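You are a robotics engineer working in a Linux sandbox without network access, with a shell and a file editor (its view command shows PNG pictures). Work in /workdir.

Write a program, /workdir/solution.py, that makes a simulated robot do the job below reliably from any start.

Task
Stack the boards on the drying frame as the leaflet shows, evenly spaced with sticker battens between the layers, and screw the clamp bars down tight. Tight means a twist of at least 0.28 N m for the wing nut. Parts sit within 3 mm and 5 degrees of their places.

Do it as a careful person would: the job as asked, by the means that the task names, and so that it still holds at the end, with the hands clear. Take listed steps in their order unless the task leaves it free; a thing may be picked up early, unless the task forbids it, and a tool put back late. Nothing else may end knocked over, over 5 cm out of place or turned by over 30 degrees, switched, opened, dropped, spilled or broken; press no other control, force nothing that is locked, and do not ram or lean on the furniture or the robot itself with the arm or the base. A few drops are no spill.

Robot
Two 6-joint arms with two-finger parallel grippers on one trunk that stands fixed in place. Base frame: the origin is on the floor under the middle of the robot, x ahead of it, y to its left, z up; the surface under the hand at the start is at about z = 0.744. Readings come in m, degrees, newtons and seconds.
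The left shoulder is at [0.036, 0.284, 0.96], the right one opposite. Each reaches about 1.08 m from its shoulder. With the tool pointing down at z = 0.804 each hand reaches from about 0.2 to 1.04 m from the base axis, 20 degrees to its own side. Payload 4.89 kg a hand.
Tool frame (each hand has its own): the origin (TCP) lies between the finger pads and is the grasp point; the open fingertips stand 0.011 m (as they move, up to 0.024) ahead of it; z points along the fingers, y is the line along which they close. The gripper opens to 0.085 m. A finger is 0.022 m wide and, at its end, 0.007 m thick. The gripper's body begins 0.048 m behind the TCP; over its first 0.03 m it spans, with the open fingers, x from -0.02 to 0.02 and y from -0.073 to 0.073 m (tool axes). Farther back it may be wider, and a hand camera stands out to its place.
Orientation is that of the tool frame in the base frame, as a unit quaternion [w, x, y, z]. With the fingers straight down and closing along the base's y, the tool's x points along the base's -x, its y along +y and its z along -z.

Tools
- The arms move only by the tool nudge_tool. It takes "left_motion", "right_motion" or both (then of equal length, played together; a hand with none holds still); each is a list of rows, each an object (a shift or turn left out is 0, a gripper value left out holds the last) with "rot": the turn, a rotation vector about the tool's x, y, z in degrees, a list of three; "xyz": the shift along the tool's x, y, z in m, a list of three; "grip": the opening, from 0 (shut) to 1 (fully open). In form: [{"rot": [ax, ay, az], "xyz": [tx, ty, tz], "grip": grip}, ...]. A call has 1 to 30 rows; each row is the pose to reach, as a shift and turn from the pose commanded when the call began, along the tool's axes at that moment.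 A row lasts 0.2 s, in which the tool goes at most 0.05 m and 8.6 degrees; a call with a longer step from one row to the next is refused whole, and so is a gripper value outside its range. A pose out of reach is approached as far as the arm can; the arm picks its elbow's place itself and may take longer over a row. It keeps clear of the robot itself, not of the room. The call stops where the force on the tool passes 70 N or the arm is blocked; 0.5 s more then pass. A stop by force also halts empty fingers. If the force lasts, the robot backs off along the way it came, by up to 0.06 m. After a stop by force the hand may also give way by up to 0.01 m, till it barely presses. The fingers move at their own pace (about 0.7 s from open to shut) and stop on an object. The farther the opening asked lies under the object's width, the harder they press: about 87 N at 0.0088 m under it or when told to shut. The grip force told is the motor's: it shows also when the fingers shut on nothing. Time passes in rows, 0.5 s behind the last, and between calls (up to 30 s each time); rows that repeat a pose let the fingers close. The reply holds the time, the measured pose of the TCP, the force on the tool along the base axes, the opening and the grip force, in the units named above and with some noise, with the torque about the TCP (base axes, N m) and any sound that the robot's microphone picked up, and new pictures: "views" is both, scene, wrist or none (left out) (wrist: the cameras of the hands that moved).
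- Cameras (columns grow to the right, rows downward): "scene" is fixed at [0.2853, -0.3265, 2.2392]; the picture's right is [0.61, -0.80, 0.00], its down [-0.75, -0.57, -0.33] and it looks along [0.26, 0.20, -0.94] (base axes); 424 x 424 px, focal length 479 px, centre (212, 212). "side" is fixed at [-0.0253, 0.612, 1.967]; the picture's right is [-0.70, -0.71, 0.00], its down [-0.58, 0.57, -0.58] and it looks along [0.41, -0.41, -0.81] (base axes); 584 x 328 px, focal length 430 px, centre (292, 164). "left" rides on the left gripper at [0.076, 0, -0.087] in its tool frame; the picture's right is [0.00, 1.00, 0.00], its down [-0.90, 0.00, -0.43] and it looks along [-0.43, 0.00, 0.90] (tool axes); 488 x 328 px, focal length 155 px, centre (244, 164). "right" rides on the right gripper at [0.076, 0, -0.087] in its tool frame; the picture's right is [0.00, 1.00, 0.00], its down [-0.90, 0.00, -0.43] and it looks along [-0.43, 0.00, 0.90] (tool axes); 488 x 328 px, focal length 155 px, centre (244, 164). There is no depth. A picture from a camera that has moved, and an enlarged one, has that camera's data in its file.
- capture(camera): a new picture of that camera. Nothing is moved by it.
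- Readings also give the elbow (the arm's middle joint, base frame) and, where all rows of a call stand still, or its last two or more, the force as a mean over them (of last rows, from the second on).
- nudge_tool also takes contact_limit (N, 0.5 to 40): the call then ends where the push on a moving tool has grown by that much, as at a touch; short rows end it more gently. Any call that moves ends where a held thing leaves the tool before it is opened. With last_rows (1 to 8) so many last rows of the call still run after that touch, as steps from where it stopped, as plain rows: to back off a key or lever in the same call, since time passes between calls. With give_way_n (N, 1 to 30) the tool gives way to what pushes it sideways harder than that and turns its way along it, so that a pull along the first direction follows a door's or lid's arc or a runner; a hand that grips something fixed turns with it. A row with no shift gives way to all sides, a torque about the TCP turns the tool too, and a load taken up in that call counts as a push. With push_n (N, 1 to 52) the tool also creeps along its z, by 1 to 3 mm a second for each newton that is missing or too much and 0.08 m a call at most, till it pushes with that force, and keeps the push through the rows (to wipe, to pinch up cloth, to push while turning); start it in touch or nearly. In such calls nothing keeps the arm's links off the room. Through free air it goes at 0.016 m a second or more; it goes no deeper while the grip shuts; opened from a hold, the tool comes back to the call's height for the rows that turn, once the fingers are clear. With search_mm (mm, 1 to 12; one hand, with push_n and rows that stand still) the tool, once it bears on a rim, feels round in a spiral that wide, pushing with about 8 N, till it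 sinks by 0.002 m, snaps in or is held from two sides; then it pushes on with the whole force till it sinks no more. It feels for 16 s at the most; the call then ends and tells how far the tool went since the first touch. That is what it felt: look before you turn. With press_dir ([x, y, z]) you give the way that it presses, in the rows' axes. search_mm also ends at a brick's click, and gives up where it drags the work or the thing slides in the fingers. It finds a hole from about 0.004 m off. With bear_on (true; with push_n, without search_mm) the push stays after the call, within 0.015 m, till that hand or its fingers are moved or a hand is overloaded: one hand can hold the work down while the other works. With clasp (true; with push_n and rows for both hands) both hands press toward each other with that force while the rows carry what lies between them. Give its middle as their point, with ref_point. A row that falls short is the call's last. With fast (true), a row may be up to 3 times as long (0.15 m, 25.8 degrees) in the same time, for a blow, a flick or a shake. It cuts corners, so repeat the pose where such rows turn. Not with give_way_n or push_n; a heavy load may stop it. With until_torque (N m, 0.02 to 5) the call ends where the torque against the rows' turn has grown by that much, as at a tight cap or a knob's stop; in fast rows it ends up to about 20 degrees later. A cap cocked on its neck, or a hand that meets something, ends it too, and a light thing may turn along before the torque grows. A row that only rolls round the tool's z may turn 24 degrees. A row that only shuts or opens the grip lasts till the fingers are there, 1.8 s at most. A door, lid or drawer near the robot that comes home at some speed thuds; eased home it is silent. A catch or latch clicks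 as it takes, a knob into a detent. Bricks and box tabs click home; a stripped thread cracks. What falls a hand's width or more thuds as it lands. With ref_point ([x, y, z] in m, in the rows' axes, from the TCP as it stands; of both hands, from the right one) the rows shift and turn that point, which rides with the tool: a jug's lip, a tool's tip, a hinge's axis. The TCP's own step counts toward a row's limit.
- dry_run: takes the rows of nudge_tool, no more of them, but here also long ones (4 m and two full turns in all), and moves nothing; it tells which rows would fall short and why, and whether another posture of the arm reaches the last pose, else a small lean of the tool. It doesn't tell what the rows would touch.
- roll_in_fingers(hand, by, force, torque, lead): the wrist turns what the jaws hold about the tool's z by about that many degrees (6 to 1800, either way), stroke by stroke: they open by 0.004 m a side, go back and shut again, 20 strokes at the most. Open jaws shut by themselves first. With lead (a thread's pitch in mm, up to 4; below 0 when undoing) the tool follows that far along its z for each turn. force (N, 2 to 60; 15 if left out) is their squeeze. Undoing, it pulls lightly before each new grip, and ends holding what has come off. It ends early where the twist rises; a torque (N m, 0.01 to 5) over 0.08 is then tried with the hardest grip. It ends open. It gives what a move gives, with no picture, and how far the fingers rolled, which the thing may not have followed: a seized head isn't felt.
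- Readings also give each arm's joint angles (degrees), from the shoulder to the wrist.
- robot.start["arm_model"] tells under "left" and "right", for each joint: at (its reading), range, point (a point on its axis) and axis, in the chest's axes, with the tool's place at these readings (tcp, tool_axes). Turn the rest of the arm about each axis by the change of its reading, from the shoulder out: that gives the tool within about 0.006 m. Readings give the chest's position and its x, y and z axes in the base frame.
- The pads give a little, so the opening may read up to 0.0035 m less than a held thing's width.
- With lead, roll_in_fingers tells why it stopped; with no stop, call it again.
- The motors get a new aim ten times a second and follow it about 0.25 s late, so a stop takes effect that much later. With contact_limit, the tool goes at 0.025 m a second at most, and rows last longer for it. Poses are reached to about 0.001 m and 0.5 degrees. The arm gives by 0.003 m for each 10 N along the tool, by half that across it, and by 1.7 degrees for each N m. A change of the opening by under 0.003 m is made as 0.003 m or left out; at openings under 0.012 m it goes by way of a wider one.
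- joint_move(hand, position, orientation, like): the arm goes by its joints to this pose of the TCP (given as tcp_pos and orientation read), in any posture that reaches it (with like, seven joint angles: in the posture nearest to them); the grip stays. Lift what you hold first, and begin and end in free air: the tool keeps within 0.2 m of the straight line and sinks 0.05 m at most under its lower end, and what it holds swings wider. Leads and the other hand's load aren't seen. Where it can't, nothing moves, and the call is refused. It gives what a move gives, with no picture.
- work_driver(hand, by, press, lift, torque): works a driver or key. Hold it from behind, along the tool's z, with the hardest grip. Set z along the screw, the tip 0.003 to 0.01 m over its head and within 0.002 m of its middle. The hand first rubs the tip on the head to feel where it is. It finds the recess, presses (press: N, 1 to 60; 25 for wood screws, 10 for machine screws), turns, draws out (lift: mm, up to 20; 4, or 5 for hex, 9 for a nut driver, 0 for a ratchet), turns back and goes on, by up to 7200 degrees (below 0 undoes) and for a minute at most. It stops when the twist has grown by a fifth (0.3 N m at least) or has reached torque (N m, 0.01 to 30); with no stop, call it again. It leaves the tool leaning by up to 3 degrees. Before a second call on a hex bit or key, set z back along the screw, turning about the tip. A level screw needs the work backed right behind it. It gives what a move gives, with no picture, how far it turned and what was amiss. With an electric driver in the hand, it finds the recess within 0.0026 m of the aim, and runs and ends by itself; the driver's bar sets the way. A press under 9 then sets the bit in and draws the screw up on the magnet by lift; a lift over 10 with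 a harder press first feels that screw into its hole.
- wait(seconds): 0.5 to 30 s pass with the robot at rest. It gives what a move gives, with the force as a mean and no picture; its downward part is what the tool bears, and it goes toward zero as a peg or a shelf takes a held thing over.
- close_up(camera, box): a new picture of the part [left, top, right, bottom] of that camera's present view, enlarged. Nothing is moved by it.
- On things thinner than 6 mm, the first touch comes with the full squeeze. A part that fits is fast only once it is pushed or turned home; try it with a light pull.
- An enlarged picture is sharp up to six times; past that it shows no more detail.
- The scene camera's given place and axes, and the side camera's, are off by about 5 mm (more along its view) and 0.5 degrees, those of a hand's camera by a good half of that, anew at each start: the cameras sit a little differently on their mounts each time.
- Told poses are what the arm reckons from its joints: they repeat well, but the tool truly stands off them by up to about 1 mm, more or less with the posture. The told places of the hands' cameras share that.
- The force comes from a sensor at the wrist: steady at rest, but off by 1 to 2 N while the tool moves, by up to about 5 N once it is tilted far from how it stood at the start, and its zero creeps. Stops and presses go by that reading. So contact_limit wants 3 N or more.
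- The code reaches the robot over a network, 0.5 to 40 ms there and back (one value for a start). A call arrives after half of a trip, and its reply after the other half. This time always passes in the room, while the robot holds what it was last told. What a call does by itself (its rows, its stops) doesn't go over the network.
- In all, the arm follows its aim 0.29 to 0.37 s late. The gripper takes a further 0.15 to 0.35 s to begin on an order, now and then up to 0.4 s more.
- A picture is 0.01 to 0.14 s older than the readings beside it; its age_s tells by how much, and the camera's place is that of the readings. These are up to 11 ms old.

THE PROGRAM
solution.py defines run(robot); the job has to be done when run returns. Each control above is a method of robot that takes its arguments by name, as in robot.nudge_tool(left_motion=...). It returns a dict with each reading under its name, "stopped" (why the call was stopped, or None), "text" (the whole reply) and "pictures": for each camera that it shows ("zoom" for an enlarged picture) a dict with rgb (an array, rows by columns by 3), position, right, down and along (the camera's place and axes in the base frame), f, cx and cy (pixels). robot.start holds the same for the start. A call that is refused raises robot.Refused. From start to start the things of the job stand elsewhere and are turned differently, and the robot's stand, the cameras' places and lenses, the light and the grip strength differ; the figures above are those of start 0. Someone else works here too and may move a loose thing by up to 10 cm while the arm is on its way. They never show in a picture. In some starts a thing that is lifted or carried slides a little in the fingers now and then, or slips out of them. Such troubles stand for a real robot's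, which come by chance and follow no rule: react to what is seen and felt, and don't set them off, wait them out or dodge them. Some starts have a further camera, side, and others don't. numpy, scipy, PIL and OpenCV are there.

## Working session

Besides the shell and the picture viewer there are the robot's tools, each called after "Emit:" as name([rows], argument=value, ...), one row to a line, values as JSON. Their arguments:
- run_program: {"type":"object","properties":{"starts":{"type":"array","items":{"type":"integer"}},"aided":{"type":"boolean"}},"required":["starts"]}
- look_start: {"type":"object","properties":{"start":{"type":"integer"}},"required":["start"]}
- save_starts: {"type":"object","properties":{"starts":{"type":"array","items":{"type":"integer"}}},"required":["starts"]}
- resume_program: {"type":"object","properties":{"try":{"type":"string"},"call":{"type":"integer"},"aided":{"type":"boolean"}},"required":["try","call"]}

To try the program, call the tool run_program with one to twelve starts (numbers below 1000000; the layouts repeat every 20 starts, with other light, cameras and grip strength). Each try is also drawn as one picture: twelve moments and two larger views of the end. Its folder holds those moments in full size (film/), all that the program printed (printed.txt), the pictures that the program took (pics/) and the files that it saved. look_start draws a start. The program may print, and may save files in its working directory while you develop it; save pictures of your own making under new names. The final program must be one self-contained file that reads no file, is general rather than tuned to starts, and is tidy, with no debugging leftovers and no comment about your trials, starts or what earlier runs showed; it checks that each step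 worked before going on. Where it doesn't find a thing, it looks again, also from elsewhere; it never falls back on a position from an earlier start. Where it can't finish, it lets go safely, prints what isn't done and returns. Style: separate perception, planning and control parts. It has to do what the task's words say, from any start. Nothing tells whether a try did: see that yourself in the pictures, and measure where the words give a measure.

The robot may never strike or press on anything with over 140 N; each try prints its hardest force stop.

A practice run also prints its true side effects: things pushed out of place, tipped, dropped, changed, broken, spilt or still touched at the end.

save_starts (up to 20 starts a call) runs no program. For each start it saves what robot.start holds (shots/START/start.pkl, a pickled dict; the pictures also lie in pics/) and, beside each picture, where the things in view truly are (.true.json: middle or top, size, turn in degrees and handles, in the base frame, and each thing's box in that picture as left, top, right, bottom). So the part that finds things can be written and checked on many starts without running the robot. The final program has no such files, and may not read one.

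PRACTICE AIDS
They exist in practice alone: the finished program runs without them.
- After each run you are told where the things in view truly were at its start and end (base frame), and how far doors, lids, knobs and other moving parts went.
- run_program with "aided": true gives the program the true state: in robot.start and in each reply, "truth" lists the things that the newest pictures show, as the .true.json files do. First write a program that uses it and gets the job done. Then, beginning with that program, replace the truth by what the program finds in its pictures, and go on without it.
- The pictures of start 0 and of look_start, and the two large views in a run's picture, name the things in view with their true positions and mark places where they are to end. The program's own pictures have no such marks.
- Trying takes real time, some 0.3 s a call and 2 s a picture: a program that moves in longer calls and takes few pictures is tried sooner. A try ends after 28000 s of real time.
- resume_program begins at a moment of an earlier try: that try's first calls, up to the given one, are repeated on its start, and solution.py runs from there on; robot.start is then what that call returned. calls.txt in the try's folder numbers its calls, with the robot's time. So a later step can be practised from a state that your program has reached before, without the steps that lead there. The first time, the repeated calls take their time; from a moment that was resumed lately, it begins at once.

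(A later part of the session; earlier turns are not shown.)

```bash
cd /workdir && cat src/i_job.py
```

```text
# ======================================================================================
# The job
# ======================================================================================

TRIES = 10
FIRST_LIFT = 0.004
TIGHTENING = (SEATED_TWIST, TIGHT_TWIST, TIGHT_TWIST)  # all nuts get each of these in turn, so the bars come down evenly


class GiveUp(Exception):
    """A step failed again and again."""


class Job:
    def __init__(self, robot):
        self.robot = robot
        self.bench = Bench()
        self.rig = Rig(robot, self.bench)
        self.scout = Scout(robot, self.bench, self.rig)
        self.planner = Planner(self.bench, self.rig)
        self.twists_due = {slot: TIGHTENING for slot in SLOTS if slot.kind is NUT}

    def work(self):
        self.persist(self.scout.survey)
        for _ in range(4 * len(SLOTS)):
            if not self.bench.open_slots and not any(self.twists_due.values()):
                return self.persist(self.scout.audit, self.rig.working, TASK_TOLERANCE)
            self.persist(self.advance)
        raise GiveUp("parts do not stay in their places")

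    def persist(self, step, *arguments):
        for _ in range(TRIES):
            try:
                if self.rig.working.load:
                    self.put_down(self.rig.working)
                return step(*arguments)
            except (Setback, self.robot.Refused) as setback:
                reason = str(setback)
                print("Setback:", reason)
                log("SETBACK", reason, self.rig.working.pose[:3, 3])
                if isinstance(setback, Dropped):
                    self.bench.strays.append(setback.body)
                    log("DROPPED", setback.body.position)
        raise GiveUp(reason)

    def advance(self):
        """Fills the next slot, or else tightens the next pair of nuts."""
        if not self.bench.open_slots:
            due = {slot: len(twists) for slot, twists in self.twists_due.items() if twists}
            return self.tighten(max(due, key=lambda slot: (self.bench.stands_high(slot), due[slot])))
        for _ in range(6):
            arm = self.fetch()
            if arm is None:
                return None
            slot = self.bench.slot_for(arm.held)
            if self.planner.release(arm, arm.load, slot, arm.aim) is not None:
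                return self.screw_on(arm, slot) if slot.kind is NUT else self.place(arm, slot)
            self.put_down(arm)  # it lay awkwardly or in the way
        raise Setback("no part could be taken right side up")

    def fetch(self):
        """Picks up a stray, or else a part for the next slot. Returns the arm, or None if nothing is wanted."""
        bench, traced = self.bench, self.scout.trace_strays()
        if not bench.open_slots:
            return None
        slot = bench.open_slots[0]
        log("SLOT", SLOTS.index(slot), slot.kind.name)
        strays = [body for body in traced if body in bench.strays or body.kind is slot.kind]
        for body in itertools.chain(strays, self.scout.candidates(slot)):
            arm, grasp = self.planner.grasp(body, bench.slot_for(body))
            drag = self.planner.drag(body) if not grasp or bench.misses_on(body) % 3 == 2 else None
            if drag:
                self.drag_free(body, *drag)
                raise Setback(f"the {body.kind.name} was hemmed in")
            if grasp:
                self.pick(arm, body, grasp)
                return arm
        raise GiveUp(f"no {slot.kind.name} was found that the fingers can get at")

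    def drag_free(self, body, arm, pose, way):
        self.rig.travel(arm, raised(pose, 0.02), 0.0)
        self.bench.misses = [miss for miss in self.bench.misses if flat_distance(miss, pose) > 0.15]
        self.bench.forget(body)
        self.bench.note_moved(body.carried_by(shift(*way)))
        arm.lower_to(raised(pose, -0.006), 0.002)
        arm.follow([arm.aim] * 3 + straight_path(arm.aim, shift(*way) @ arm.aim, 0.0045), push_n=10)
        log("  dragged", arm.force, delta(pose, arm.pose))
        arm.aim = arm.pose
        arm.withdraw()

    def pick(self, arm, body, grasp):
        self.rig.travel(arm, shift(*0.04 * grasp.way_out) @ grasp.pose, grasp.opening)
        self.bench.misses.append(grasp.pose)
        self.scout.confirm(arm, body)
        try:
            if arm.lower_to(grasp.pose, 0.0035, up=grasp.way_out) > 0.003:
                raise Setback(f"the fingers met something beside the {body.kind.name}")
            arm.take(body, grasp.width)
        except Setback:
            self.bench.suspect_missing(grasp.pose)
            raise
        self.bench.misses.pop()
        self.bench.forget(body)
        self.bench.vacated.append(body.pose)
        arm.move(raised(arm.aim, FIRST_LIFT), pace=0.002)
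        self.scout.check_load(arm)

    def put_down(self, arm):
        self.lift(arm)
        rest, pose = self.planner.resting_place(arm)
        log("  put down", rest.position, pose[:3, 2], round(arm.reach.roll(pose)))
        self.rig.travel(arm, raised(pose, 0.025))
        self.scout.check_load(arm)
        pose = settling_release(arm.load, rest)
        arm.move(raised(pose, 0.012), pace=0.007)
        short = arm.lower_to(pose, 0.002)
        log("  down", round(short, 4), arm.force)
        arm.let_go(release_slack(rest))
        self.bench.note_moved(rest)
        arm.withdraw()

    def lift(self, arm):
        """Lifts a load gently out from among its neighbours, or off the rods; further if it sags."""
        for _ in range(3):
            near_stack = min(room_between(arm.held, body) for body in self.bench.stack) < 0.025
            height = self.bench.table + (ROD_TOP + 0.005 if near_stack else 0.04) - arm.held.bottom
            if height < 0.004:
                break
            arm.move(raised(arm.aim, height), pace=0.006 if near_stack else 0.012)
            self.scout.check_load(arm)

    def release_pose(self, arm, slot):
        pose = self.planner.release(arm, arm.load, slot, arm.aim)
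        if pose is None:
            raise Setback(f"the {slot.kind.name} has turned in the fingers")
        return pose

    def line_up(self, arm, slot, height):
        """Holds the load at a height over its slot, going by how it sits in the fingers there."""
        for _ in range(3):
            arm.move(raised(self.release_pose(arm, slot), height), pace=0.005, contact_limit=12)
            if self.scout.check_load(arm) < 0.003:
                break
        arm.move(raised(self.release_pose(arm, slot), height - 0.003))

    def bring_over(self, arm, slot):
        """Carries a piece of timber to just over its slot, or over the tips of its rods."""
        goal, rods = self.release_pose(arm, slot), ROD_TOP - slot.position[2]
        inward = shift(*(self.bench.frame.position - goal[:3, 3]) * (0.6, 0.6, 0))
        self.lift(arm)
        self.rig.travel(arm, arm.reach.within(inward @ raised(goal, rods + 0.06)))
        self.scout.check_load(arm)
        self.scout.locate_frame(arm)
        arm.move(raised(self.release_pose(arm, slot), rods + 0.03))
        self.line_up(arm, slot, 0.025 if slot.kind in BOARDS else rods + 0.01)

    def lower_into(self, arm, slot):
        """Lowers a piece of timber till it bears; tells whether that is in its slot."""
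        goal = self.release_pose(arm, slot)
        on_rods = raised(goal, ROD_TOP - slot.position[2] - 0.01)
        if slot.kind not in BOARDS and arm.pose[2, 3] > on_rods[2, 3] and arm.lower_to(on_rods, 0.0015) > 0.003:
            log("  no entry", arm.force, arm.torque, delta(on_rods, arm.pose))
            return False
        arm.lower_to(raised(goal, 0.003), 0.005, limit=8)
        short = arm.lower_to(goal, 0.001)
        log("  seat", round(short, 4), arm.force, arm.torque, delta(goal, arm.pose))
        return short < 0.007

    def place(self, arm, slot):
        distance, angle = offset_from(self.bench.target(slot).carried_by(shift(z=FIRST_LIFT)), arm.held)
        nearly_there = distance < (0.02 if slot.kind in BOARDS else 0.005) and angle < 5  # on its rods, not beside them
        for _ in range(3):
            if nearly_there:
                self.line_up(arm, slot, 0.007)
            else:
                self.bring_over(arm, slot)
            if self.lower_into(arm, slot):
                arm.let_go(0.0025)
                self.bench.filled[slot] = slot
                arm.withdraw()
                return self.scout.audit(arm)
        self.bench.strays.append(self.bench.target(slot))  # another piece may have fallen there
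        raise Setback(f"the {slot.kind.name} does not go down into its place")

    def screw_on(self, arm, slot):
        """Starts the held nut on its rod and runs it down to just over the clamp bar."""
        if not any(self.set_on_rod(arm, slot) and self.start_thread(arm) for _ in range(6)):
            raise Setback("the wing nut does not take to its thread")
        nut, reach = arm.held, arm.load.position[2]
        axis = arm.reach.rolled(nut.position + reach * UP, arm.reach.roll(arm.pose))
        arm.let_go(0.0055)
        try:
            arm.move(axis @ shift(z=reach - DRIVE_REACH))
            arm.turn_back(90, DRIVE_GAP)
            arm.run_down(self.angle_to(slot, nut, 0.0005), DRIVE_GAP)
        finally:
            self.leave_nut(arm, slot)

    def angle_to(self, slot, nut, height):
        """How far a nut has to be turned to get down to a height over its slot."""
        return 360 * (nut.position[2] - self.bench.target(slot).position[2] - height) / THREAD_PITCH

    def leave_nut(self, arm, slot):
        """Notes whether a nut has got down to its bar, and takes the fingers off it."""
        height = arm.pose[2, 3] - DRIVE_REACH - self.bench.target(slot).position[2]
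        self.bench.filled[slot] = slot.carried_by(shift(z=height if height > HIGH_ON_ROD else -STACK_GIVE))
        arm.anchored = False
        arm.set_gap(CLEAR_GAP)
        arm.withdraw()

    def set_on_rod(self, arm, slot):
        """Lowers the held nut onto the tip of its rod; tells whether it sits square there."""
        self.lift(arm)
        self.rig.travel(arm, raised(self.release_pose(arm, slot), 0.03))
        self.scout.check_load(arm)
        if not self.scout.sight_rod(arm, slot):
            self.rig.hover(arm, self.bench.target(slot).position, 0.2)
            self.scout.locate_frame(arm)
            return False
        goal = self.release_pose(arm, slot)
        arm.move(raised(goal, 0.012))
        for _ in range(3):
            arm.move(raised(goal, 0.003), pace=0.004)
            short = arm.lower_to(raised(goal, -0.006), 0.001, limit=4)
            log("  on rod", arm.force, delta(goal, arm.pose))
            self.scout.check_load(arm)
            log("  tilt", np.degrees(arm.held.pose[:3, 2] @ goal[:3, :2]))
            if angle_between(arm.held.pose[:3, 2], UP) < 2:
                return 0.001 < short < 0.006
            goal = shift(*-WING_TIP_HEIGHT * arm.held.pose[:2, 2]) @ goal  # its underside has swung toward the rod
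        return False

    def start_thread(self, arm):
        """Turns the held nut onto its rod; tells whether it then withstands a light pull."""
        axis = (arm.load.position * (1, 1, 0)).tolist()
        crossed = arm.roll(LAST_ROLL - FIRST_ROLL, 8.4, push_n=max(arm.force[2], -2) + 4, until_torque=SEATED_TWIST, ref_point=axis)
        log("  started", arm.force, arm.torque, arm.pose[:3, 3])
        if crossed:
            arm.roll(FIRST_ROLL - 5 - arm.reach.roll(arm.pose), 8.55, ref_point=axis)
        started = arm.aim = raised(arm.aim, arm.pose[2, 3] - arm.aim[2, 3])
        arm.follow(straight_path(started, raised(started, 0.0045), 0.001))
        log("  pulled", arm.force, arm.torque, arm.pose[:3, 3])
        if arm.pose[2, 3] - started[2, 3] > 0.0017:
            return False
        arm.move(raised(started, 0.0013), pace=0.0015)
        return True

    def tighten(self, first):
        """Gives a nut and the one across the frame their next twist, while each hand steadies the frame for the other.

        A nut that was left high on its rod is only run down.
        """
        bench, only_run_down = self.bench, self.bench.stands_high(first)
        across = max(self.twists_due, key=lambda slot: flat_distance(slot.pose, first.pose))
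        slots = dict(zip(self.rig.arms, sorted((first, across), key=lambda slot: bench.target(slot).position[1])))
        arms = sorted(slots, key=lambda arm: arm is not self.rig.working)
        self.rig.hover(arms[0], bench.frame.position, ROD_TOP + 0.22)
        self.scout.locate_frame(arms[0])
        log("  creep", creep(self, arms[0].camera.view_of(bench.frame.corners, 0.02)))
        try:
            nuts = [self.grip_boss(arm, slots[arm]) for arm in arms]
            for arm, nut in zip(arms, nuts):
                twists = self.twists_due[slots[arm]]
                log("TIGHTEN", SLOTS.index(slots[arm]), arm.name, twists)
                if bench.stands_high(slots[arm]):
                    arm.run_down(self.angle_to(slots[arm], nut, 0.0005), BOSS_GAP)
                elif twists and not only_run_down:
                    arm.screw_down(self.angle_to(slots[arm], nut, -0.005), twists[0])
                    self.twists_due[slots[arm]] = twists[1:]
        finally:
            for arm in arms:
                if arm.anchored:
                    self.leave_nut(arm, slots[arm])

    def grip_boss(self, arm, slot):
        """Closes the fingers on the boss of a nut on its rod; returns the nut."""
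        bench = self.bench
        self.rig.hover(arm, bench.target(slot).position, 0.16, back=arm.camera.mount[0, 3])
        nut = self.scout.nut_on_rod(arm, slot, bench.filled[slot].position[2])
        if not nut:
            bench.strays.append(bench.filled.pop(slot).carried_by(bench.frame.pose))
            self.twists_due[slot] = TIGHTENING
            raise Setback("a wing nut is not on its rod as it was left")
        roll = wrap(arm.reach.roll(nut.pose @ turn(x=180)) + 90 + 50, 180) - 50
        pose = arm.reach.rolled(nut.position + DRIVE_REACH * UP, roll)
        self.rig.travel(arm, raised(pose, 0.025), CLEAR_GAP)
        if arm.lower_to(pose, 0.004) > 0.003:
            raise Setback("the fingers met something beside the wing nut")
        arm.anchored = True
        arm.set_gap(BOSS_GAP)
        return nut

    def leave(self):
        """Puts down what is still held and takes the hands away."""
        try:
            self.persist(self.rig.park, *self.rig.arms)
        except GiveUp as reason:
            print("The hands could not be cleared:", reason)

    def report(self):
        missing = [slot.kind.name for slot in self.bench.open_slots]
        slack = sum(len(twists) > 1 for twists in self.twists_due.values())
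        if missing or slack:
            print(f"Not done. Not in place: {', '.join(missing) or 'nothing'}. Wing nuts not tight: {slack}.")
        else:
            print("The stack is built and all wing nuts are tight.")


def run(robot):
    job = Job(robot)
    try:
        job.work()
    except GiveUp as reason:
        print("Giving up:", reason)
        log("GIVEUP", reason)
    job.leave()
    job.report()
```

```bash
cd /workdir && grep -a "SLOT\|TIGHTEN" runs/032_start202/out.txt | cut -c1-60 | tr '\n' ';' | sed 's/  */ /g' | cut -c1-3000
```

```text
[40 82s] SLOT 0 dark board;[65 145s] SLOT 1 dark board;[92 191s] SLOT 2 dark board;[120 241s] SLOT 3 sticker batten;[155 299s] SLOT 0 dark board;[174 323s] SLOT 4 sticker batten;[201 370s] SLOT 5 orange board;[228 424s] SLOT 6 orange board;[253 462s] SLOT 7 orange board;[282 503s] SLOT 8 sticker batten;[312 560s] SLOT 9 sticker batten;[354 629s] SLOT 5 orange board;[389 677s] SLOT 5 orange board;[416 712s] SLOT 5 orange board;[451 760s] SLOT 5 orange board;[486 807s] SLOT 5 orange board;[522 854s] SLOT 5 orange board;[557 902s] SLOT 5 orange board;[592 949s] SLOT 5 orange board;[627 996s] SLOT 5 orange board;[663 1044s] SLOT 5 orange board;[698 1091s] SLOT 5 orange board;[733 1139s] SLOT 5 orange board;[768 1187s] SLOT 5 orange board;[811 1248s] SLOT 5 orange board;[854 1308s] SLOT 5 orange board;[897 1368s] SLOT 5 orange board;[940 1428s] SLOT 5 orange board;[985 1488s] SLOT 5 orange board;[1027 1547s] SLOT 5 orange board;[1072 1608s] SLOT 5 orange board;[1115 1667s] SLOT 5 orange board;[1158 1727s] SLOT 5 orange board;[1193 1774s] SLOT 5 orange board;[1228 1823s] SLOT 5 orange board;[1272 1883s] SLOT 5 orange board;[1315 1944s] SLOT 5 orange board;[1358 2003s] SLOT 5 orange board;[1401 2063s] SLOT 5 orange board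;[1444 2122s] SLOT 5 orange board;[1487 2182s] SLOT 5 orange board;[1530 2242s] SLOT 5 orange board;[1573 2301s] SLOT 5 orange board;[1617 2361s] SLOT 5 orange board;[1652 2410s] SLOT 5 orange board;[1679 2446s] SLOT 6 orange board;[1714 2494s] SLOT 5 orange board;[1749 2543s] SLOT 5 orange board;[1784 2592s] SLOT 5 orange board;[1819 2641s] SLOT 5 orange board;[1854 2690s] SLOT 5 orange board;[1889 2739s] SLOT 5 orange board;[1916 2775s] SLOT 6 orange board;[1935 2800s] SLOT 10 pale board;[1962 2852s] SLOT 11 pale board;[1989 2890s] SLOT 12 pale board;[2012 2929s] SLOT 12 pale board;[2047 2978s] SLOT 12 pale board;[2067 3002s] SLOT 13 clamp bar;[2102 3057s] SLOT 10 pale board;[2121 3080s] SLOT 14 clamp bar;[2148 3124s] SLOT 15 wing nut;[2216 3265s] SLOT 16 wing nut;[2239 3310s] SLOT 16 wing nut;[2258 3339s] SLOT 16 wing nut;[2284 3388s] SLOT 16 wing nut;[2309 3426s] SLOT 16 wing nut;[2371 3548s] SLOT 17 wing nut;[2395 3583s] SLOT 17 wing nut;[2467 3734s] SLOT 18 wing nut;[2493 3788s] SLOT 18 wing nut;[2566 3931s] TIGHTEN 18 left (0.2, 0.45, 0.45);[2590 4005s] TIGHTEN 15 right (0.2, 0.45, 0.45);[2629 4072s] TIGHTEN 16 right (0.2, 0.45, 0.45);[2662 4119s] TIGHTEN 17 left (0.2, 0.45, 0.45);[2686 4171s] TIGHTEN 18 left (0.45, 0.45);[2695 4210s] TIGHTEN 15 right (0.45, 0.45);[2753 4297s] TIGHTEN 16 right (0.45, 0.45);[2777 4341s] TIGHTEN 17 left (0.45, 0.45);[2804 4402s] TIGHTEN 18 left (0.45,);[2809 4423s] TIGHTEN 15 right (0.45,);[2835 4481s] TIGHTEN 16 right (0.45,);[2838 4495s] TIGHTEN 17 left (0.45,);
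```

```bash
cd /workdir && cat src/h_scout.py
```

```text
# ======================================================================================
# Perception on the move: bringing the cameras to where they are needed
# ======================================================================================

WORKING_TOLERANCE, TASK_TOLERANCE = (0.0016, 1.5), (0.003, 5.0)  # each a distance and an angle
SWEEP = [(x, side * y) for side in (-1, 1) for x, y in ((0.35, 0.45), (0.75, 0.45), (0.75, 0.12), (0.38, 0.12))]


class Scout:
    """Keeps the bench's picture of the work up to date."""

    def __init__(self, robot, bench, rig):
        self.bench, self.rig = bench, rig
        self.scene = Camera(robot, "scene")
        self.palette = Palette()
        self.level = 0.0  # the height of the uppermost layer of boards that has been begun

    def lookouts(self):
        """Views with the area that they cover: first the scene camera's, then those of a sweep with each hand."""
        self.rig.park(*self.rig.arms)
        yield self.scene.tiles(), WORK_AREA
        for spot in np.c_[SWEEP, np.full(len(SWEEP), self.bench.table)]:
            arm = self.rig.arms_by_distance(spot)[0]
            self.rig.hover(arm, spot, 0.36, 180)
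            yield [arm.camera.view_of(spot[None], 0.35)], area_round(spot, 0.4)

    def survey(self):
        bench = self.bench
        for count, (views, area) in enumerate(self.lookouts()):
            fit = find_frame(views, area, bench.table)
            if fit and fit.support > 0.5:
                break
        else:
            raise Setback("the drying frame was not found")
        bench.frame = fit.body
        for arm in self.rig.arms:
            self.calibrate(arm)
        if count == 0:
            self.scene.correction = shift(*(bench.frame.position - fit.body.position) @ views[0].pose[:3, :3])
        views, area = next(self.lookouts())
        finds = find_planks(views, area, bench.table, self.palette, bench.stack)
        self.palette.learn([find for find in finds if find.merit > 0.22])
        self.scan(views, area, BATTEN)
        bodies = bench.loose + [bench.frame]
        bench.outline = cv2.convexHull(np.float32(np.vstack([body.corners[:, :2] for body in bodies])))
        self.scan(views, area, NUT)
        log("loose", [(b.kind.name[:3], b.position[:2].round(2).tolist()) for b in bench.loose])

    def calibrate(self, arm):
        """Finds how a hand's camera sits on its mount, and with that the frame's place and the table's height."""
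        bench, side, views = self.bench, arm.reach.side, []
        for yaw, pitch, distance, aside in ((-80, 0, 0.24, 0), (0, 0, 0.27, 0.12), (0, -22, 0.22, 0),
                                            (0, 0, 0.19, -0.08), (80, 20, 0.21, 0), (80, -18, 0.24, 0)):
            pose = tool_down(bench.frame.position + 0.06 * UP, 180 + side * yaw) @ turn(y=pitch)
            self.rig.travel(arm, arm.reach.within(pose @ shift(-0.02, side * aside, -distance)))
            views.append(arm.camera.view_of(bench.frame.corners, 0.02))
        fit = find_frame(views[1:2], area_round(bench.frame.position, 0.3), bench.table)
        fit = fit and calibrate_camera(views, fit.body)
        if not fit or fit.support < 0.7:
            raise Setback(f"the {arm.name} hand's views of the frame disagree")
        log("calibrated", arm.name, fit.support, fit.body.position, heading(fit.body.pose[:, 0]), fit.correction[:3, 3], rotation_vector(fit.correction))
        arm.camera.correction = arm.camera.correction @ fit.correction
        bench.frame, bench.table = fit.body, fit.body.position[2]

    def locate_frame(self, arm):
        """Measures the frame's place anew from where the hand is; returns the view."""
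        bench = self.bench
        view = arm.camera.view_of(bench.frame.corners, 0.02)
        view.screens += [arm.held] if arm.load else []
        view.screens += [body for body in bench.strays if body.kind is not NUT]
        for guess in self.frame_guesses(view):
            whole = refit(view, Body(stack_shape(tuple(bench.filled)), guess), freedom_of(0.003, 0, 1))
            parts = [body.carried_by(whole.body.pose) for body in bench.filled.values()]
            fit = fit_edges([view], Body(FRAME, whole.body.pose), freedom_of(0.0007, 0, 0.2), parts, search=False)
            log("  frame", round(whole.support, 2), round(fit.support, 2), delta(bench.frame.pose, fit.body.pose))
            if whole.support + fit.support > (0.95 if flat_distance(fit.body.pose, guess) < 0.005 else 1.15):
                bench.frame = fit.body
                return view
        raise Setback("the frame is not where it was")

    def frame_guesses(self, view):
        last = self.bench.frame
        yield last.pose
        fit = find_frame([view], area_round(last.position, 0.35), self.bench.table)
        if fit:
            yield fit.body.pose @ turn(z=180 * (fit.body.pose[:3, 0] @ last.pose[:3, 0] < 0))

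    def sight_rod(self, arm, slot):
        """Corrects the frame's place by the tip of the rod under the hand; tells whether the tip was seen."""
        bench = self.bench
        tip = Body(ROD_TIP, bench.frame.pose @ shift(*slot.position[:2], ROD_TOP))
        fit = fit_edges([arm.camera.view_of(tip.corners, 0.02)], tip, freedom_of(0.0012))
        log("  rod", round(fit.support, 2), delta(tip.pose, fit.body.pose))
        if fit.support > 0.68:
            bench.frame = bench.frame.carried_by(shift(*fit.body.position - tip.position))
        return fit.support > 0.68

    def scan(self, views, area, kind):
        """Finds the nuts, or else all timber, on an area of the table, and notes what has come or gone."""
        bench = self.bench
        if kind is NUT:
            timber = [body for body in bench.loose if body.kind is not NUT]
            finds = find_nuts(views, area, bench.table, bench.stack + timber,
                              lambda spot: bench.margin_of([spot]) > -0.2)
        else:
            finds = find_planks(views, area, bench.table, self.palette, bench.stack + bench.strays)
        sure = [find.body for find in finds if find.whole and find.merit > 0.2]

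        def stays(body):
            if (body.kind is NUT) != (kind is NUT):
                return True
            inside = ((body.corners[:, :2] > area[0] + 0.02) & (body.corners[:, :2] < area[1] - 0.02)).all()
            gone = (inside and share_shown(views, body, bench.stack) > 0.95
                    and not any(overlap(body, find.body) for find in finds)
                    and fit_edges(views, body, freedom_of(0.001, 0.001), bench.stack).support < 0.7)
            return not gone and not any(overlap(body, other) for other in sure)

        bench.loose = sure + [body for body in bench.loose if stays(body)]
        return finds

    def candidates(self, slot):
        """The parts for a slot, each freshly measured from close by: first loose ones, then any that lie askew."""
        bench = self.bench
        for hint in self.hints(slot):
            arm = self.rig.arms_by_distance(hint.position, bench.target(slot).position)[0]
            body = self.inspect_nut(arm, hint) if hint.kind is NUT else self.inspect_timber(arm, hint)
            if body:
                yield body
        for spot in [bench.frame.position[:2]] + (SWEEP if slot.kind is not NUT else []):
            bench.strays.append(part(slot.kind, shift(*spot, bench.table)))
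            yield from self.trace_strays()

    def hints(self, slot):
        """Where parts for a slot were last seen, the handiest first, and then where a new search shows some."""
        def bother(body):
            cramped = any(room_between(body, other) < 0.013 for other in self.bench.neighbours(body))
            return flat_distance(body.pose, self.rig.working.pose) + cramped + 2 * (self.bench.misses_on(body) > 1)

        yield from sorted((body for body in self.bench.loose if body.kind is slot.kind), key=bother)
        for views, area in self.lookouts():
            yield from (find.body for find in self.scan(views, area, slot.kind) if find.body.kind is slot.kind)

    def trace_strays(self):
        """Finds where the strays lie now, and returns them, uppermost first. Those flat on the table become loose."""
        bench, traced = self.bench, []
        for _ in range(8):
            stray = next((body for body in bench.strays if body not in traced), None)
            if stray:
                trace = self.trace_nut if stray.kind is NUT else self.trace_timber
                traced.append(trace(self.rig.arms_by_distance(stray.position)[0], stray))
        return sorted((body for body in traced if body in bench.strays + bench.loose), key=lambda body: -body.middle[2])

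    def views_round(self, arm, body):
        """Views of a piece of timber's whereabouts from three sides."""
        yaw = heading(body.pose[:, 0])
        for aside, ahead in ((0.14, 0.04), (-0.14, 0.04), (0, 0.15)):
            spot = apply(shift(*body.position[:2], self.bench.table) @ turn(z=yaw), (0, aside, 0))
            self.rig.hover(arm, spot, 0.34, yaw, back=-ahead)
            yield arm.camera.view_of(np.array([(*body.position[:2], self.bench.table + 0.05)]), 0.27)

    def trace_timber(self, arm, stray):
        """Looks for a piece of timber, and checks what it may have knocked aside."""
        bench, guess = self.bench, stray
        bench.forget(stray)
        for _ in range(2):
            views, known = list(self.views_round(arm, guess)), bench.neighbours(guess, 0.8)
            find = find_fallen_plank(views, guess, area_round(guess.position, 0.32), bench.table, self.palette, known)
            if not 0.25 < find.merit < 0.85:
                break
            guess = find.body
        body = find.body if find.merit > 0.68 else None
        log("TRACED", stray.kind.name, body and (body.middle - (0, 0, bench.table), body.pose[2, :3]))
        if body:
            (bench.loose if body.top < bench.table + body.kind.height + 0.004 else bench.strays).append(body)
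        for other in [other for other in known if other in bench.loose and other.kind is not NUT]:
            others = bench.neighbours(other)
            fit = fit_edges(views, other, freedom_of(0.002, 0, 1), others)
            if share_shown(views, other, others) > 0.7 and flat_distance(other.pose, stray.pose) < 0.2:
                bench.forget(other)
                (bench.loose if fit.support > 0.65 else bench.strays).append(fit.body)
        if room_between(stray.carried_by(shift(z=bench.table - stray.bottom)), bench.frame) < 0.03:
            self.audit(arm)
        return body

    def trace_nut(self, arm, stray):
        """Returns a nut that lies on top of the stack; if there is none, it is on a rod or on the table."""
        bench = self.bench
        bench.forget(stray)
        bench.loose.append(resting_nut(stray.position, 0, ON_SIDE, bench.table))
        if flat_distance(stray.pose, bench.frame.pose) > 0.25 or stray.position[2] < bench.table + SLOTS[-1].bottom - 0.03:
            return None
        self.rig.hover(arm, bench.frame.position, ROD_TOP + 0.22)
        view = self.locate_frame(arm)
        for slot in bench.open_slots:
            height = np.clip(stray.position[2] - bench.table, slot.position[2], ROD_TOP - 0.002)
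            if slot.kind is NUT and self.nut_on_rod(arm, slot, height):
                return None
        for kind in (PALE, BAR):
            floors = [bench.target(slot) for slot in SLOTS if slot.kind is kind]
            for find in find_nuts([view], area_round(bench.frame.position, 0.25), floors[0].top, bench.stack,
                                  lambda spot: min(body.clearance(spot[None])[0] for body in floors) < 0.02):
                nut = None if bench.is_screwed_on(find.body) else self.measure_nut(arm, find.body, (0, 0.0025, 0.005, 0.0075))
                if nut and not bench.is_screwed_on(nut):
                    bench.strays.append(nut)
                    return nut
        return None

    def inspect_timber(self, arm, hint):
        for margin in (0.04, 0.13, 0.04):
            self.rig.hover(arm, hint.position, 0.26, heading(hint.pose[:, 0]))
            view = arm.camera.view_of(hint.corners, margin)
            finds = self.scan([view], area_round(hint.position, 0.24 + margin), hint.kind)
            finds = [find for find in finds if find.body.kind is hint.kind]
            if finds:
                find = min(finds, key=lambda find: flat_distance(find.body.pose, hint.pose))
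                log("  inspect", hint.kind.name, hint.position, "->", find.body.position, round(heading(find.body.pose[:, 0]), 1), round(find.merit, 2), find.whole)
                if find.whole and flat_distance(find.body.pose, hint.pose) < 0.03:
                    return find.body
                hint = find.body
            elif margin > 0.1:
                return None
        self.bench.loose = [body for body in self.bench.loose if not overlap(body, hint)]
        return self.trace_timber(arm, hint)

    def inspect_nut(self, arm, hint):
        self.hover_by_nut(arm, hint, 0.04, 0.22)
        finds = self.scan([arm.camera.view_of(hint.corners, 0.12)], area_round(hint.position, 0.16), NUT)
        guesses = [find.body for find in finds]
        guesses += [] if any(overlap(hint, guess) for guess in guesses) else [hint]
        for guess in sorted(guesses, key=lambda guess: flat_distance(guess.pose, hint.pose)):
            nut = self.measure_nut(arm, guess)
            if nut:
                self.bench.forget(guess)
                self.bench.loose.append(nut)
                return nut
        return None

    def hover_by_nut(self, arm, nut, aside, height):
        """Brings the camera to that side of a nut which is turned away from the frame."""
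        away = heading(nut.position - self.bench.frame.position)
        self.rig.hover(arm, nut.position + apply(turn(z=away), (aside, 0, 0)), height, away + 90, back=height / 4)

    def measure_nut(self, arm, guess, sinkings=(0,)):
        """A nut near a guess as a steep and a slanting close-up show it, or None."""
        others = self.bench.stack
        self.hover_by_nut(arm, guess, 0.04, 0.22)
        view = arm.camera.view_of(guess.corners, 0.025)
        fit = likeliest_rest(view, guess.middle, guess.bottom, others)
        if fit and fit.support > 0.55 and (len(sinkings) > 1 or fit.body.pose[2, 2] < 0.7 or fit.support < 0.9):
            self.hover_by_nut(arm, fit.body, 0.16, 0.18)
            fit = settle_nut(view, arm.camera.view_of(fit.body.corners, 0.02), fit.body, sinkings, others)
        log("  nut", fit and (round(fit.support, 2), fit.body.middle, fit.body.pose[2, :3], delta(guess.pose, fit.body.pose)))
        return fit.body if fit and fit.support > 0.7 else None

    def confirm(self, arm, body):
        """Makes sure, from just over a part, that it still lies where it was measured."""
        view = arm.camera.view_of(body.corners, 0.02)
        freedom = freedom_of(0.001, 0.001) if body.kind is NUT else (0.001, 0.002, 0.001, 1, 0.3, 0.5)
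        fit = fit_edges([view], body, freedom, self.bench.neighbours(body))
        log("  still there", round(fit.support, 2), round(fit.end_support, 2), delta(body.pose, fit.body.pose))
        if fit.support < 0.45 or fit.end_support < 0.25 or flat_distance(fit.body.pose, body.pose) > 0.003:
            raise Setback(f"the {body.kind.name} is no longer where it was")

    def check_load(self, arm):
        """Measures how the load sits in the fingers; returns how far any corner of it has slid."""
        if arm.load.kind is not NUT:
            arm.load = squared_up(arm.load, arm.gap)
        held = arm.held
        view = arm.camera.view_of(held.points, 0.015)
        freedom = (0.002, 0.0003, 0.002, 1, 6, 3) if held.kind is NUT else (0.003, 0.0005, 0.002, 0.3, 2, 0.3)
        fit = refit(view, held, freedom)
        log("  load", round(fit.support, 2), round(fit.end_support, 2), delta(held.pose, fit.body.pose), "gap", arm.gap)
        if fit.support > 0.55:
            arm.load = fit.body.carried_by(inverse(arm.pose))
        return np.linalg.norm(arm.held.corners - held.corners, axis=1).max()

    def audit(self, arm, tolerance=WORKING_TOLERANCE):
        """Checks the uppermost boards and what lies on them; parts out of place count as strays."""
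        bench = self.bench
        self.level = max([self.level] + [slot.position[2] for slot in bench.filled if slot.kind in BOARDS])
        self.rig.hover(arm, bench.frame.position, self.level + 0.25)
        view = self.locate_frame(arm)
        for slot in [slot for slot in bench.filled if slot.position[2] >= self.level and slot.kind is not NUT]:
            target = bench.target(slot)
            others = [bench.frame] + [bench.target(other) for other in bench.filled if other is not slot]
            if share_shown([view], target, others) < 0.5:
                continue
            fit = refit(view, target, (0.003, 0.002, 0, 0, 0, 1), others)
            log("  RESULT", slot.kind.name, round(fit.support, 2), round(fit.end_support, 2), delta(target.pose, fit.body.pose), round(share_shown([view], target, others), 2))
            limits = tolerance if slot.kind in BOARDS else TASK_TOLERANCE  # the rods hold a drilled piece
            if fit.support < 0.55 or fit.end_support < 0.3 or np.greater(offset_from(target, fit.body), limits).any():
                del bench.filled[slot]
                bench.strays.append(fit.body)

    def nut_on_rod(self, arm, slot, height):
        """Notes and returns the nut that stands on a slot's rod at about that height, if there is one."""
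        bench = self.bench
        expected = part(NUT, bench.frame.pose @ shift(*slot.position[:2], height))
        others = [bench.target(other) for other in bench.filled if other is not slot]
        view = arm.camera.view_of(expected.corners, 0.025)
        fit = max((refit(view, expected.at(expected.pose @ turn(z=yaw)), freedom_of(0.001, 0, 12), others)
                   for yaw in range(0, 180, 36)), key=lambda fit: fit.support)
        log("  nut on rod", round(fit.support, 2), delta(expected.pose, fit.body.pose))
        if fit.support < 0.7 or flat_distance(fit.body.pose, expected.pose) > 0.006:
            return None
        bench.filled[slot] = fit.body.carried_by(inverse(bench.frame.pose))
        return fit.body
```

```bash
cd /workdir && SKIP="would fall short" dev/L 032_start202 312 490 190 | head -120
```

```text
[312 560s] frame 0.68 0.73 [0.3 0.3 0. ]mm [ 0. 0. -0.03]deg
[312 560s] RESULT orange board 0.87 0.5 [-0.4 -1.4 0. ]mm [0. 0. 0.13]deg 0.9
[312 560s] RESULT orange board 0.88 0.53 [-1. -0.5 0. ]mm [0. 0. 0.12]deg 0.9
[312 560s] RESULT orange board 0.9 0.5 [ 0.4 -1.3 0. ]mm [ 0. 0. -0.05]deg 0.9
[312 560s] RESULT sticker batten 0.9 0.61 [0.2 1.3 0. ]mm [ 0. 0. -0.03]deg 0.97
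[312 560s] SLOT 9 sticker batten
[314 565s] inspect sticker batten [ 0.7723 -0.394 0.7382] -> [ 0.7719 -0.3936 0.7382] 88.6 0.47 True
[315 565s] grasp 2.14 right [0.025 0. 0.0271] [ 0. -0. -1.] 0.031 room 0.0008 roll 85
[317 570s] still there 0.96 0.9 [-0. -0.2 2.2]mm [ 0.14 -0.06 -0.16]deg
[321 576s] load 0.95 1.0 [-0.3 0. 2.4]mm [ 0.01 0.04 -0.04]deg gap 0.024
[323 578s] load 1.0 1.0 [-0.1 -0. 0.8]mm [ 0.01 0.58 -0.01]deg gap 0.024
[325 582s] load 0.98 1.0 [ 0.5 -0. 0.4]mm [-0.01 0.36 -0.01]deg gap 0.024
[326 582s] frame 0.65 0.67 [-1.6 -0.3 0. ]mm [ 0. 0. -0.15]deg
[329 586s] load 1.0 1.0 [-0.4 -0. 0.2]mm [-0.01 0.41 0.09]deg gap 0.024
[333 595s] seat 0.0034 [ 0. -0.1 5.8] [ 0.05 -0.66 0.04] [-0.5 0.1 -3.4]mm [-0.11 -1.2 -0.19]deg
[338 603s] frame 0.7 0.73 [1.2 0.1 0. ]mm [0. 0. 0.17]deg
[338 603s] RESULT orange board 0.87 0.5 [-1.9 -1.4 0. ]mm [0. 0. 0.02]deg 0.8
[338 603s] RESULT orange board 0.87 0.5 [-0.8 -0.7 0. ]mm [ 0. 0. -0.01]deg 0.8
[338 603s] RESULT orange board 0.86 0.5 [-0.7 -1.5 0. ]mm [ 0. 0. -0.01]deg 0.8
[338 603s] RESULT sticker batten 0.89 0.64 [0.2 1.1 0. ]mm [ 0. 0. -0.12]deg 0.97
[338 603s] RESULT sticker batten 0.95 0.86 [-0. 0.4 0. ]mm [ 0. 0. -0.08]deg 0.95
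[344 614s] fallen orange board 0.98 1.0 0.98 [ 0.6681 -0.0262 0.0887] [ 0.0012 -0.0011 1. ]
[344 614s] TRACED orange board (array([ 0.6681, -0.0262, 0.0887]), array([ 0.0012, -0.0011, 1. ]))
[346 617s] frame 0.76 0.75 [0.2 0.1 0. ]mm [ 0. 0. -0.06]deg
[346 617s] RESULT orange board 0.98 1.0 [ 1.1 -0.5 0. ]mm [0. 0. 0.07]deg 0.77
[346 617s] RESULT sticker batten 0.72 0.62 [0.3 1.1 0. ]mm [ 0. 0. -0.07]deg 1.0
[346 617s] RESULT sticker batten 0.93 0.86 [-0.6 0.3 0. ]mm [0. 0. 0.02]deg 0.92
[352 626s] fallen orange board 0.87 1.0 0.89 [ 0.7297 -0.0269 0.0893] [0.0009 0.0021 1. ]
[352 626s] TRACED orange board (array([ 0.7297, -0.0269, 0.0893]), array([0.0009, 0.0021, 1. ]))
[354 629s] frame 0.78 0.81 [-0.2 -0.1 0. ]mm [0. 0. 0.03]deg
[354 629s] RESULT orange board 0.93 0.81 [-0.4 -0.3 0. ]mm [0. 0. 0.01]deg 0.77
[354 629s] RESULT sticker batten 0.73 0.56 [-0.3 1. 0. ]mm [ 0. 0. -0.09]deg 1.0
[354 629s] RESULT sticker batten 0.91 0.78 [-0.5 0.2 0. ]mm [0. 0. 0.03]deg 0.92
[354 629s] SLOT 5 orange board
[356 629s] grasp 2.93 right [-0.05 0. 0.0282] [-0.0021 0.001 -1. ] 0.049 room 0.0004 roll -72
[358 633s] still there 1.0 1.0 [ 0.5 -0.6 1.1]mm [-0.01 -0.06 0.09]deg
[362 639s] load 0.83 1.0 [0.9 0. 1.5]mm [-0.03 -0.54 -0.15]deg gap 0.042
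[364 640s] load 0.83 1.0 [-0.2 0.2 -0.2]mm [-0.02 0.02 -0.12]deg gap 0.042
[367 644s] ~ stopped in row 5 (right hand): touch
[368 646s] ~ stopped in row 5 (right hand): touch
[368 646s] seat 0.0031 [0.3 0.2 0.5] [-0.09 0.02 -0.03] [-0.2 -0.1 -3.1]mm [-0.23 -0.58 -0. ]deg
[373 653s] frame 0.74 0.77 [ 0.3 -0. 0. ]mm [0. 0. 0.02]deg
[373 653s] RESULT orange board 0.85 0.52 [ 1.1 -0.4 0. ]mm [0. 0. 0.12]deg 0.77
[373 653s] RESULT sticker batten 0.76 0.56 [0.1 0.5 0. ]mm [0. 0. 0.27]deg 1.0
[373 653s] RESULT sticker batten 0.88 0.51 [-1. -0.4 0. ]mm [0. 0. 0.38]deg 0.92
[373 653s] RESULT orange board 0.9 0.63 [ 2.1 -0.9 0. ]mm [ 0. 0. -0.22]deg 0.77
[379 662s] fallen orange board 0.98 1.0 0.98 [ 0.6684 -0.026 0.0891] [0.0018 0.0004 1. ]
[379 662s] TRACED orange board (array([ 0.6684, -0.026 , 0.0891]), array([0.0018, 0.0004, 1. ]))
[381 665s] frame 0.79 0.77 [-0.1 0.1 0. ]mm [ 0. 0. -0.05]deg
[381 665s] RESULT orange board 0.97 1.0 [ 1. -0.6 0. ]mm [0. 0. 0.1]deg 0.77
[381 665s] RESULT sticker batten 0.91 0.62 [-0. 0.4 0. ]mm [0. 0. 0.29]deg 1.0
[381 665s] RESULT sticker batten 0.87 0.61 [-0.9 -0.4 0. ]mm [0. 0. 0.43]deg 0.92
[387 674s] fallen orange board 0.89 1.0 0.91 [ 0.7295 -0.026 0.0894] [-0.0007 0.0015 1. ]
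[387 674s] TRACED orange board (array([ 0.7295, -0.026 , 0.0894]), array([-0.0007, 0.0015, 1. ]))
[389 677s] frame 0.78 0.79 [-0.1 0.1 0. ]mm [0. 0. 0.04]deg
[389 677s] RESULT orange board 0.95 1.0 [ 0.8 -0.4 0. ]mm [0. 0. 0.16]deg 0.77
[389 677s] RESULT sticker batten 0.68 0.57 [-0. 0.4 0. ]mm [0. 0. 0.33]deg 1.0
[389 677s] RESULT sticker batten 0.84 0.47 [-1. -0.5 0. ]mm [0. 0. 0.4]deg 0.93
[389 677s] SLOT 5 orange board
[391 677s] grasp 3.59 right [-0.05 0. 0.0282] [-0.0015 -0.0007 -1. ] 0.049 room -0.0003 roll -72
[393 681s] still there 1.0 1.0 [ 0.6 -0.6 0.8]mm [-0.19 -0.1 0.05]deg
[397 687s] load 0.83 1.0 [0.5 0. 1.1]mm [-0.02 -0.65 -0.14]deg gap 0.042
[399 688s] load 0.84 1.0 [ 0.1 -0.2 -0.1]mm [ 0.01 -0.23 -0.12]deg gap 0.042
[402 692s] ~ stopped in row 5 (right hand): touch
[403 694s] ~ stopped in row 4 (right hand): touch
[403 694s] seat 0.0029 [-0.3 -0.4 0.8] [-0.17 0.02 -0.03] [ 0. -0.1 -2.9]mm [-0.01 -0.83 0.16]deg
[408 700s] frame 0.77 0.81 [-0.2 -0.1 0. ]mm [ 0. 0. -0.05]deg
[408 700s] RESULT orange board 0.86 0.52 [ 1.2 -0.5 0. ]mm [0. 0. 0.19]deg 0.77
[408 700s] RESULT sticker batten 0.9 0.57 [0.1 0.3 0. ]mm [0. 0. 0.37]deg 1.0
[408 700s] RESULT sticker batten 0.89 0.69 [ 0.6 -0.3 0. ]mm [0. 0. 0.24]deg 0.92
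[408 700s] RESULT orange board 0.86 0.5 [ 1.5 -0.1 0. ]mm [ 0. 0. -0.12]deg 0.77
[414 709s] fallen orange board 0.96 0.95 0.96 [ 0.6685 -0.0261 0.0893] [0.0034 0.0018 1. ]
[414 709s] TRACED orange board (array([ 0.6685, -0.0261, 0.0893]), array([0.0034, 0.0018, 1. ]))
[416 712s] frame 0.77 0.77 [0.5 0.1 0. ]mm [0. 0. 0.05]deg
[416 712s] RESULT orange board 0.92 0.78 [-0.6 -0.6 0. ]mm [0. 0. 0.21]deg 0.77
[416 712s] RESULT sticker batten 0.74 0.68 [-0. 0.6 0. ]mm [0. 0. 0.3]deg 1.0
[416 712s] RESULT sticker batten 0.91 0.83 [-0.4 -0.1 0. ]mm [0. 0. 0.39]deg 0.92
[416 712s] RESULT orange board 0.98 0.94 [ 1.3 -0.2 0. ]mm [ 0. 0. -0.15]deg 0.77
[416 712s] SLOT 5 orange board
[418 712s] grasp 3.08 right [-0.05 -0. 0.0282] [-0.0018 0.0035 -1. ] 0.049 room 0.0002 roll -71
[420 717s] still there 1.0 1.0 [ 0.7 -0.1 1.3]mm [-0.04 -0.04 -0.02]deg
[424 723s] load 0.84 1.0 [0.6 0.1 1.6]mm [-0.01 -0.4 -0.25]deg gap 0.042
[426 724s] load 0.84 1.0 [ 0.2 -0.4 -0. ]mm [ 0.02 -0.27 -0.21]deg gap 0.042
[429 728s] ~ stopped in row 5 (right hand): touch
[430 730s] ~ stopped in row 4 (right hand): touch
[430 730s] seat 0.0031 [0.7 0.4 0.1] [0.05 0.02 0.02] [-0.2 0. -3.1]mm [-0.02 -0.95 -0.07]deg
[435 737s] frame 0.74 0.76 [-0.4 -0.1 0. ]mm [0. 0. 0.]deg
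[435 737s] RESULT orange board 0.87 0.59 [-0.7 -0.6 0. ]mm [0. 0. 0.17]deg 0.77
[435 737s] RESULT sticker batten 0.86 0.5 [ 0.2 -0.6 0. ]mm [ 0. 0. -0.04]deg 1.0
[435 737s] RESULT sticker batten 0.9 0.85 [ 1.3 -1.6 0. ]mm [ 0. 0. -0.07]deg 0.92
[435 737s] RESULT orange board 0.97 1.0 [ 1.6 -0.3 0. ]mm [ 0. 0. -0.15]deg 0.77
[435 737s] RESULT orange board 0.98 1.0 [2.5 0.2 0. ]mm [ 0. 0. -0.05]deg 0.77
[441 745s] fallen orange board 0.89 1.0 0.91 [ 0.7289 -0.0257 0.0891] [0.0006 0.0025 1. ]
[441 745s] TRACED orange board (array([ 0.7289, -0.0257, 0.0891]), array([0.0006, 0.0025, 1. ]))
[443 748s] frame 0.77 0.7 [0.1 0.3 0. ]mm [0. 0. 0.06]deg
[443 748s] RESULT orange board 0.96 1.0 [ 1. -0.5 0. ]mm [0. 0. 0.12]deg 0.77
[443 748s] RESULT sticker batten 0.89 0.56 [ 0.7 -0.6 0. ]mm [ 0. 0. -0.05]deg 1.0
[443 748s] RESULT sticker batten 0.94 0.96 [ 1. -1.6 0. ]mm [ 0. 0. -0.09]deg 0.93
[449 758s] fallen orange board 0.98 1.0 0.98 [ 0.6671 -0.024 0.089 ] [0.0008 0.0005 1. ]
[449 758s] TRACED orange board (array([ 0.6671, -0.024 , 0.089 ]), array([0.0008, 0.0005, 1. ]))
[451 760s] frame 0.76 0.73 [-0.2 -0.2 0. ]mm [ 0. 0. -0.07]deg
[451 760s] RESULT orange board 0.83 0.52 [ 1.1 -0.7 0. ]mm [0. 0. 0.12]deg 0.77
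[451 760s] RESULT sticker batten 0.89 0.67 [ 0.6 -0.6 0. ]mm [ 0. 0. -0.02]deg 1.0
[451 760s] RESULT sticker batten 0.95 0.95 [ 1.1 -1.5 0. ]mm [ 0. 0. -0.02]deg 0.92
[451 760s] SLOT 5 orange board
[453 760s] grasp 3.04 right [-0.05 -0. 0.0282] [-0.0025 0.0006 -1. ] 0.049 room 0.0003 roll -72
[455 765s] still there 1.0 1.0 [ 0.4 -0.6 1.1]mm [ 0.01 -0.05 0.07]deg
[459 771s] load 0.82 1.0 [0. 0.3 1.1]mm [-0.02 -0.41 0.06]deg gap 0.042
[461 772s] load 0.83 1.0 [0.3 0.1 0.3]mm [ 0.02 -0.07 0.1 ]deg gap 0.042
[464 776s] ~ stopped in row 5 (right hand): touch
[465 777s] ~ stopped in row 3 (right hand): touch
[465 777s] seat 0.003 [ 0.2 -0.4 -0.5] [ 0.24 -0.05 0.06] [-0.5 -0.2 -3. ]mm [-0.02 -0.5 -0.38]deg
[470 784s] frame 0.75 0.71 [0. 0.1 0. ]mm [0. 0. 0.03]deg
[470 784s] RESULT orange board 0.92 1.0 [ 0.8 -0.8 0. ]mm [0. 0. 0.23]deg 0.77
[470 784s] RESULT sticker batten 0.85 0.53 [ 0.3 -0.4 0. ]mm [0. 0. 0.15]deg 1.0
[470 784s] RESULT sticker batten 0.93 0.84 [ 0.8 -1.6 0. ]mm [0. 0. 0.07]deg 0.92
[470 784s] RESULT orange board 0.91 0.63 [2.1 0. 0. ]mm [0. 0. 0.13]deg 0.77
[476 793s] fallen orange board 0.98 1.0 0.98 [ 0.6672 -0.0238 0.0894] [0.0003 0.0009 1. ]
[476 793s] TRACED orange board (array([ 0.6672, -0.0238, 0.0894]), array([0.0003, 0.0009, 1. ]))
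[478 796s] frame 0.73 0.73 [ 0.4 -0.1 0. ]mm [0. 0. 0.01]deg
```

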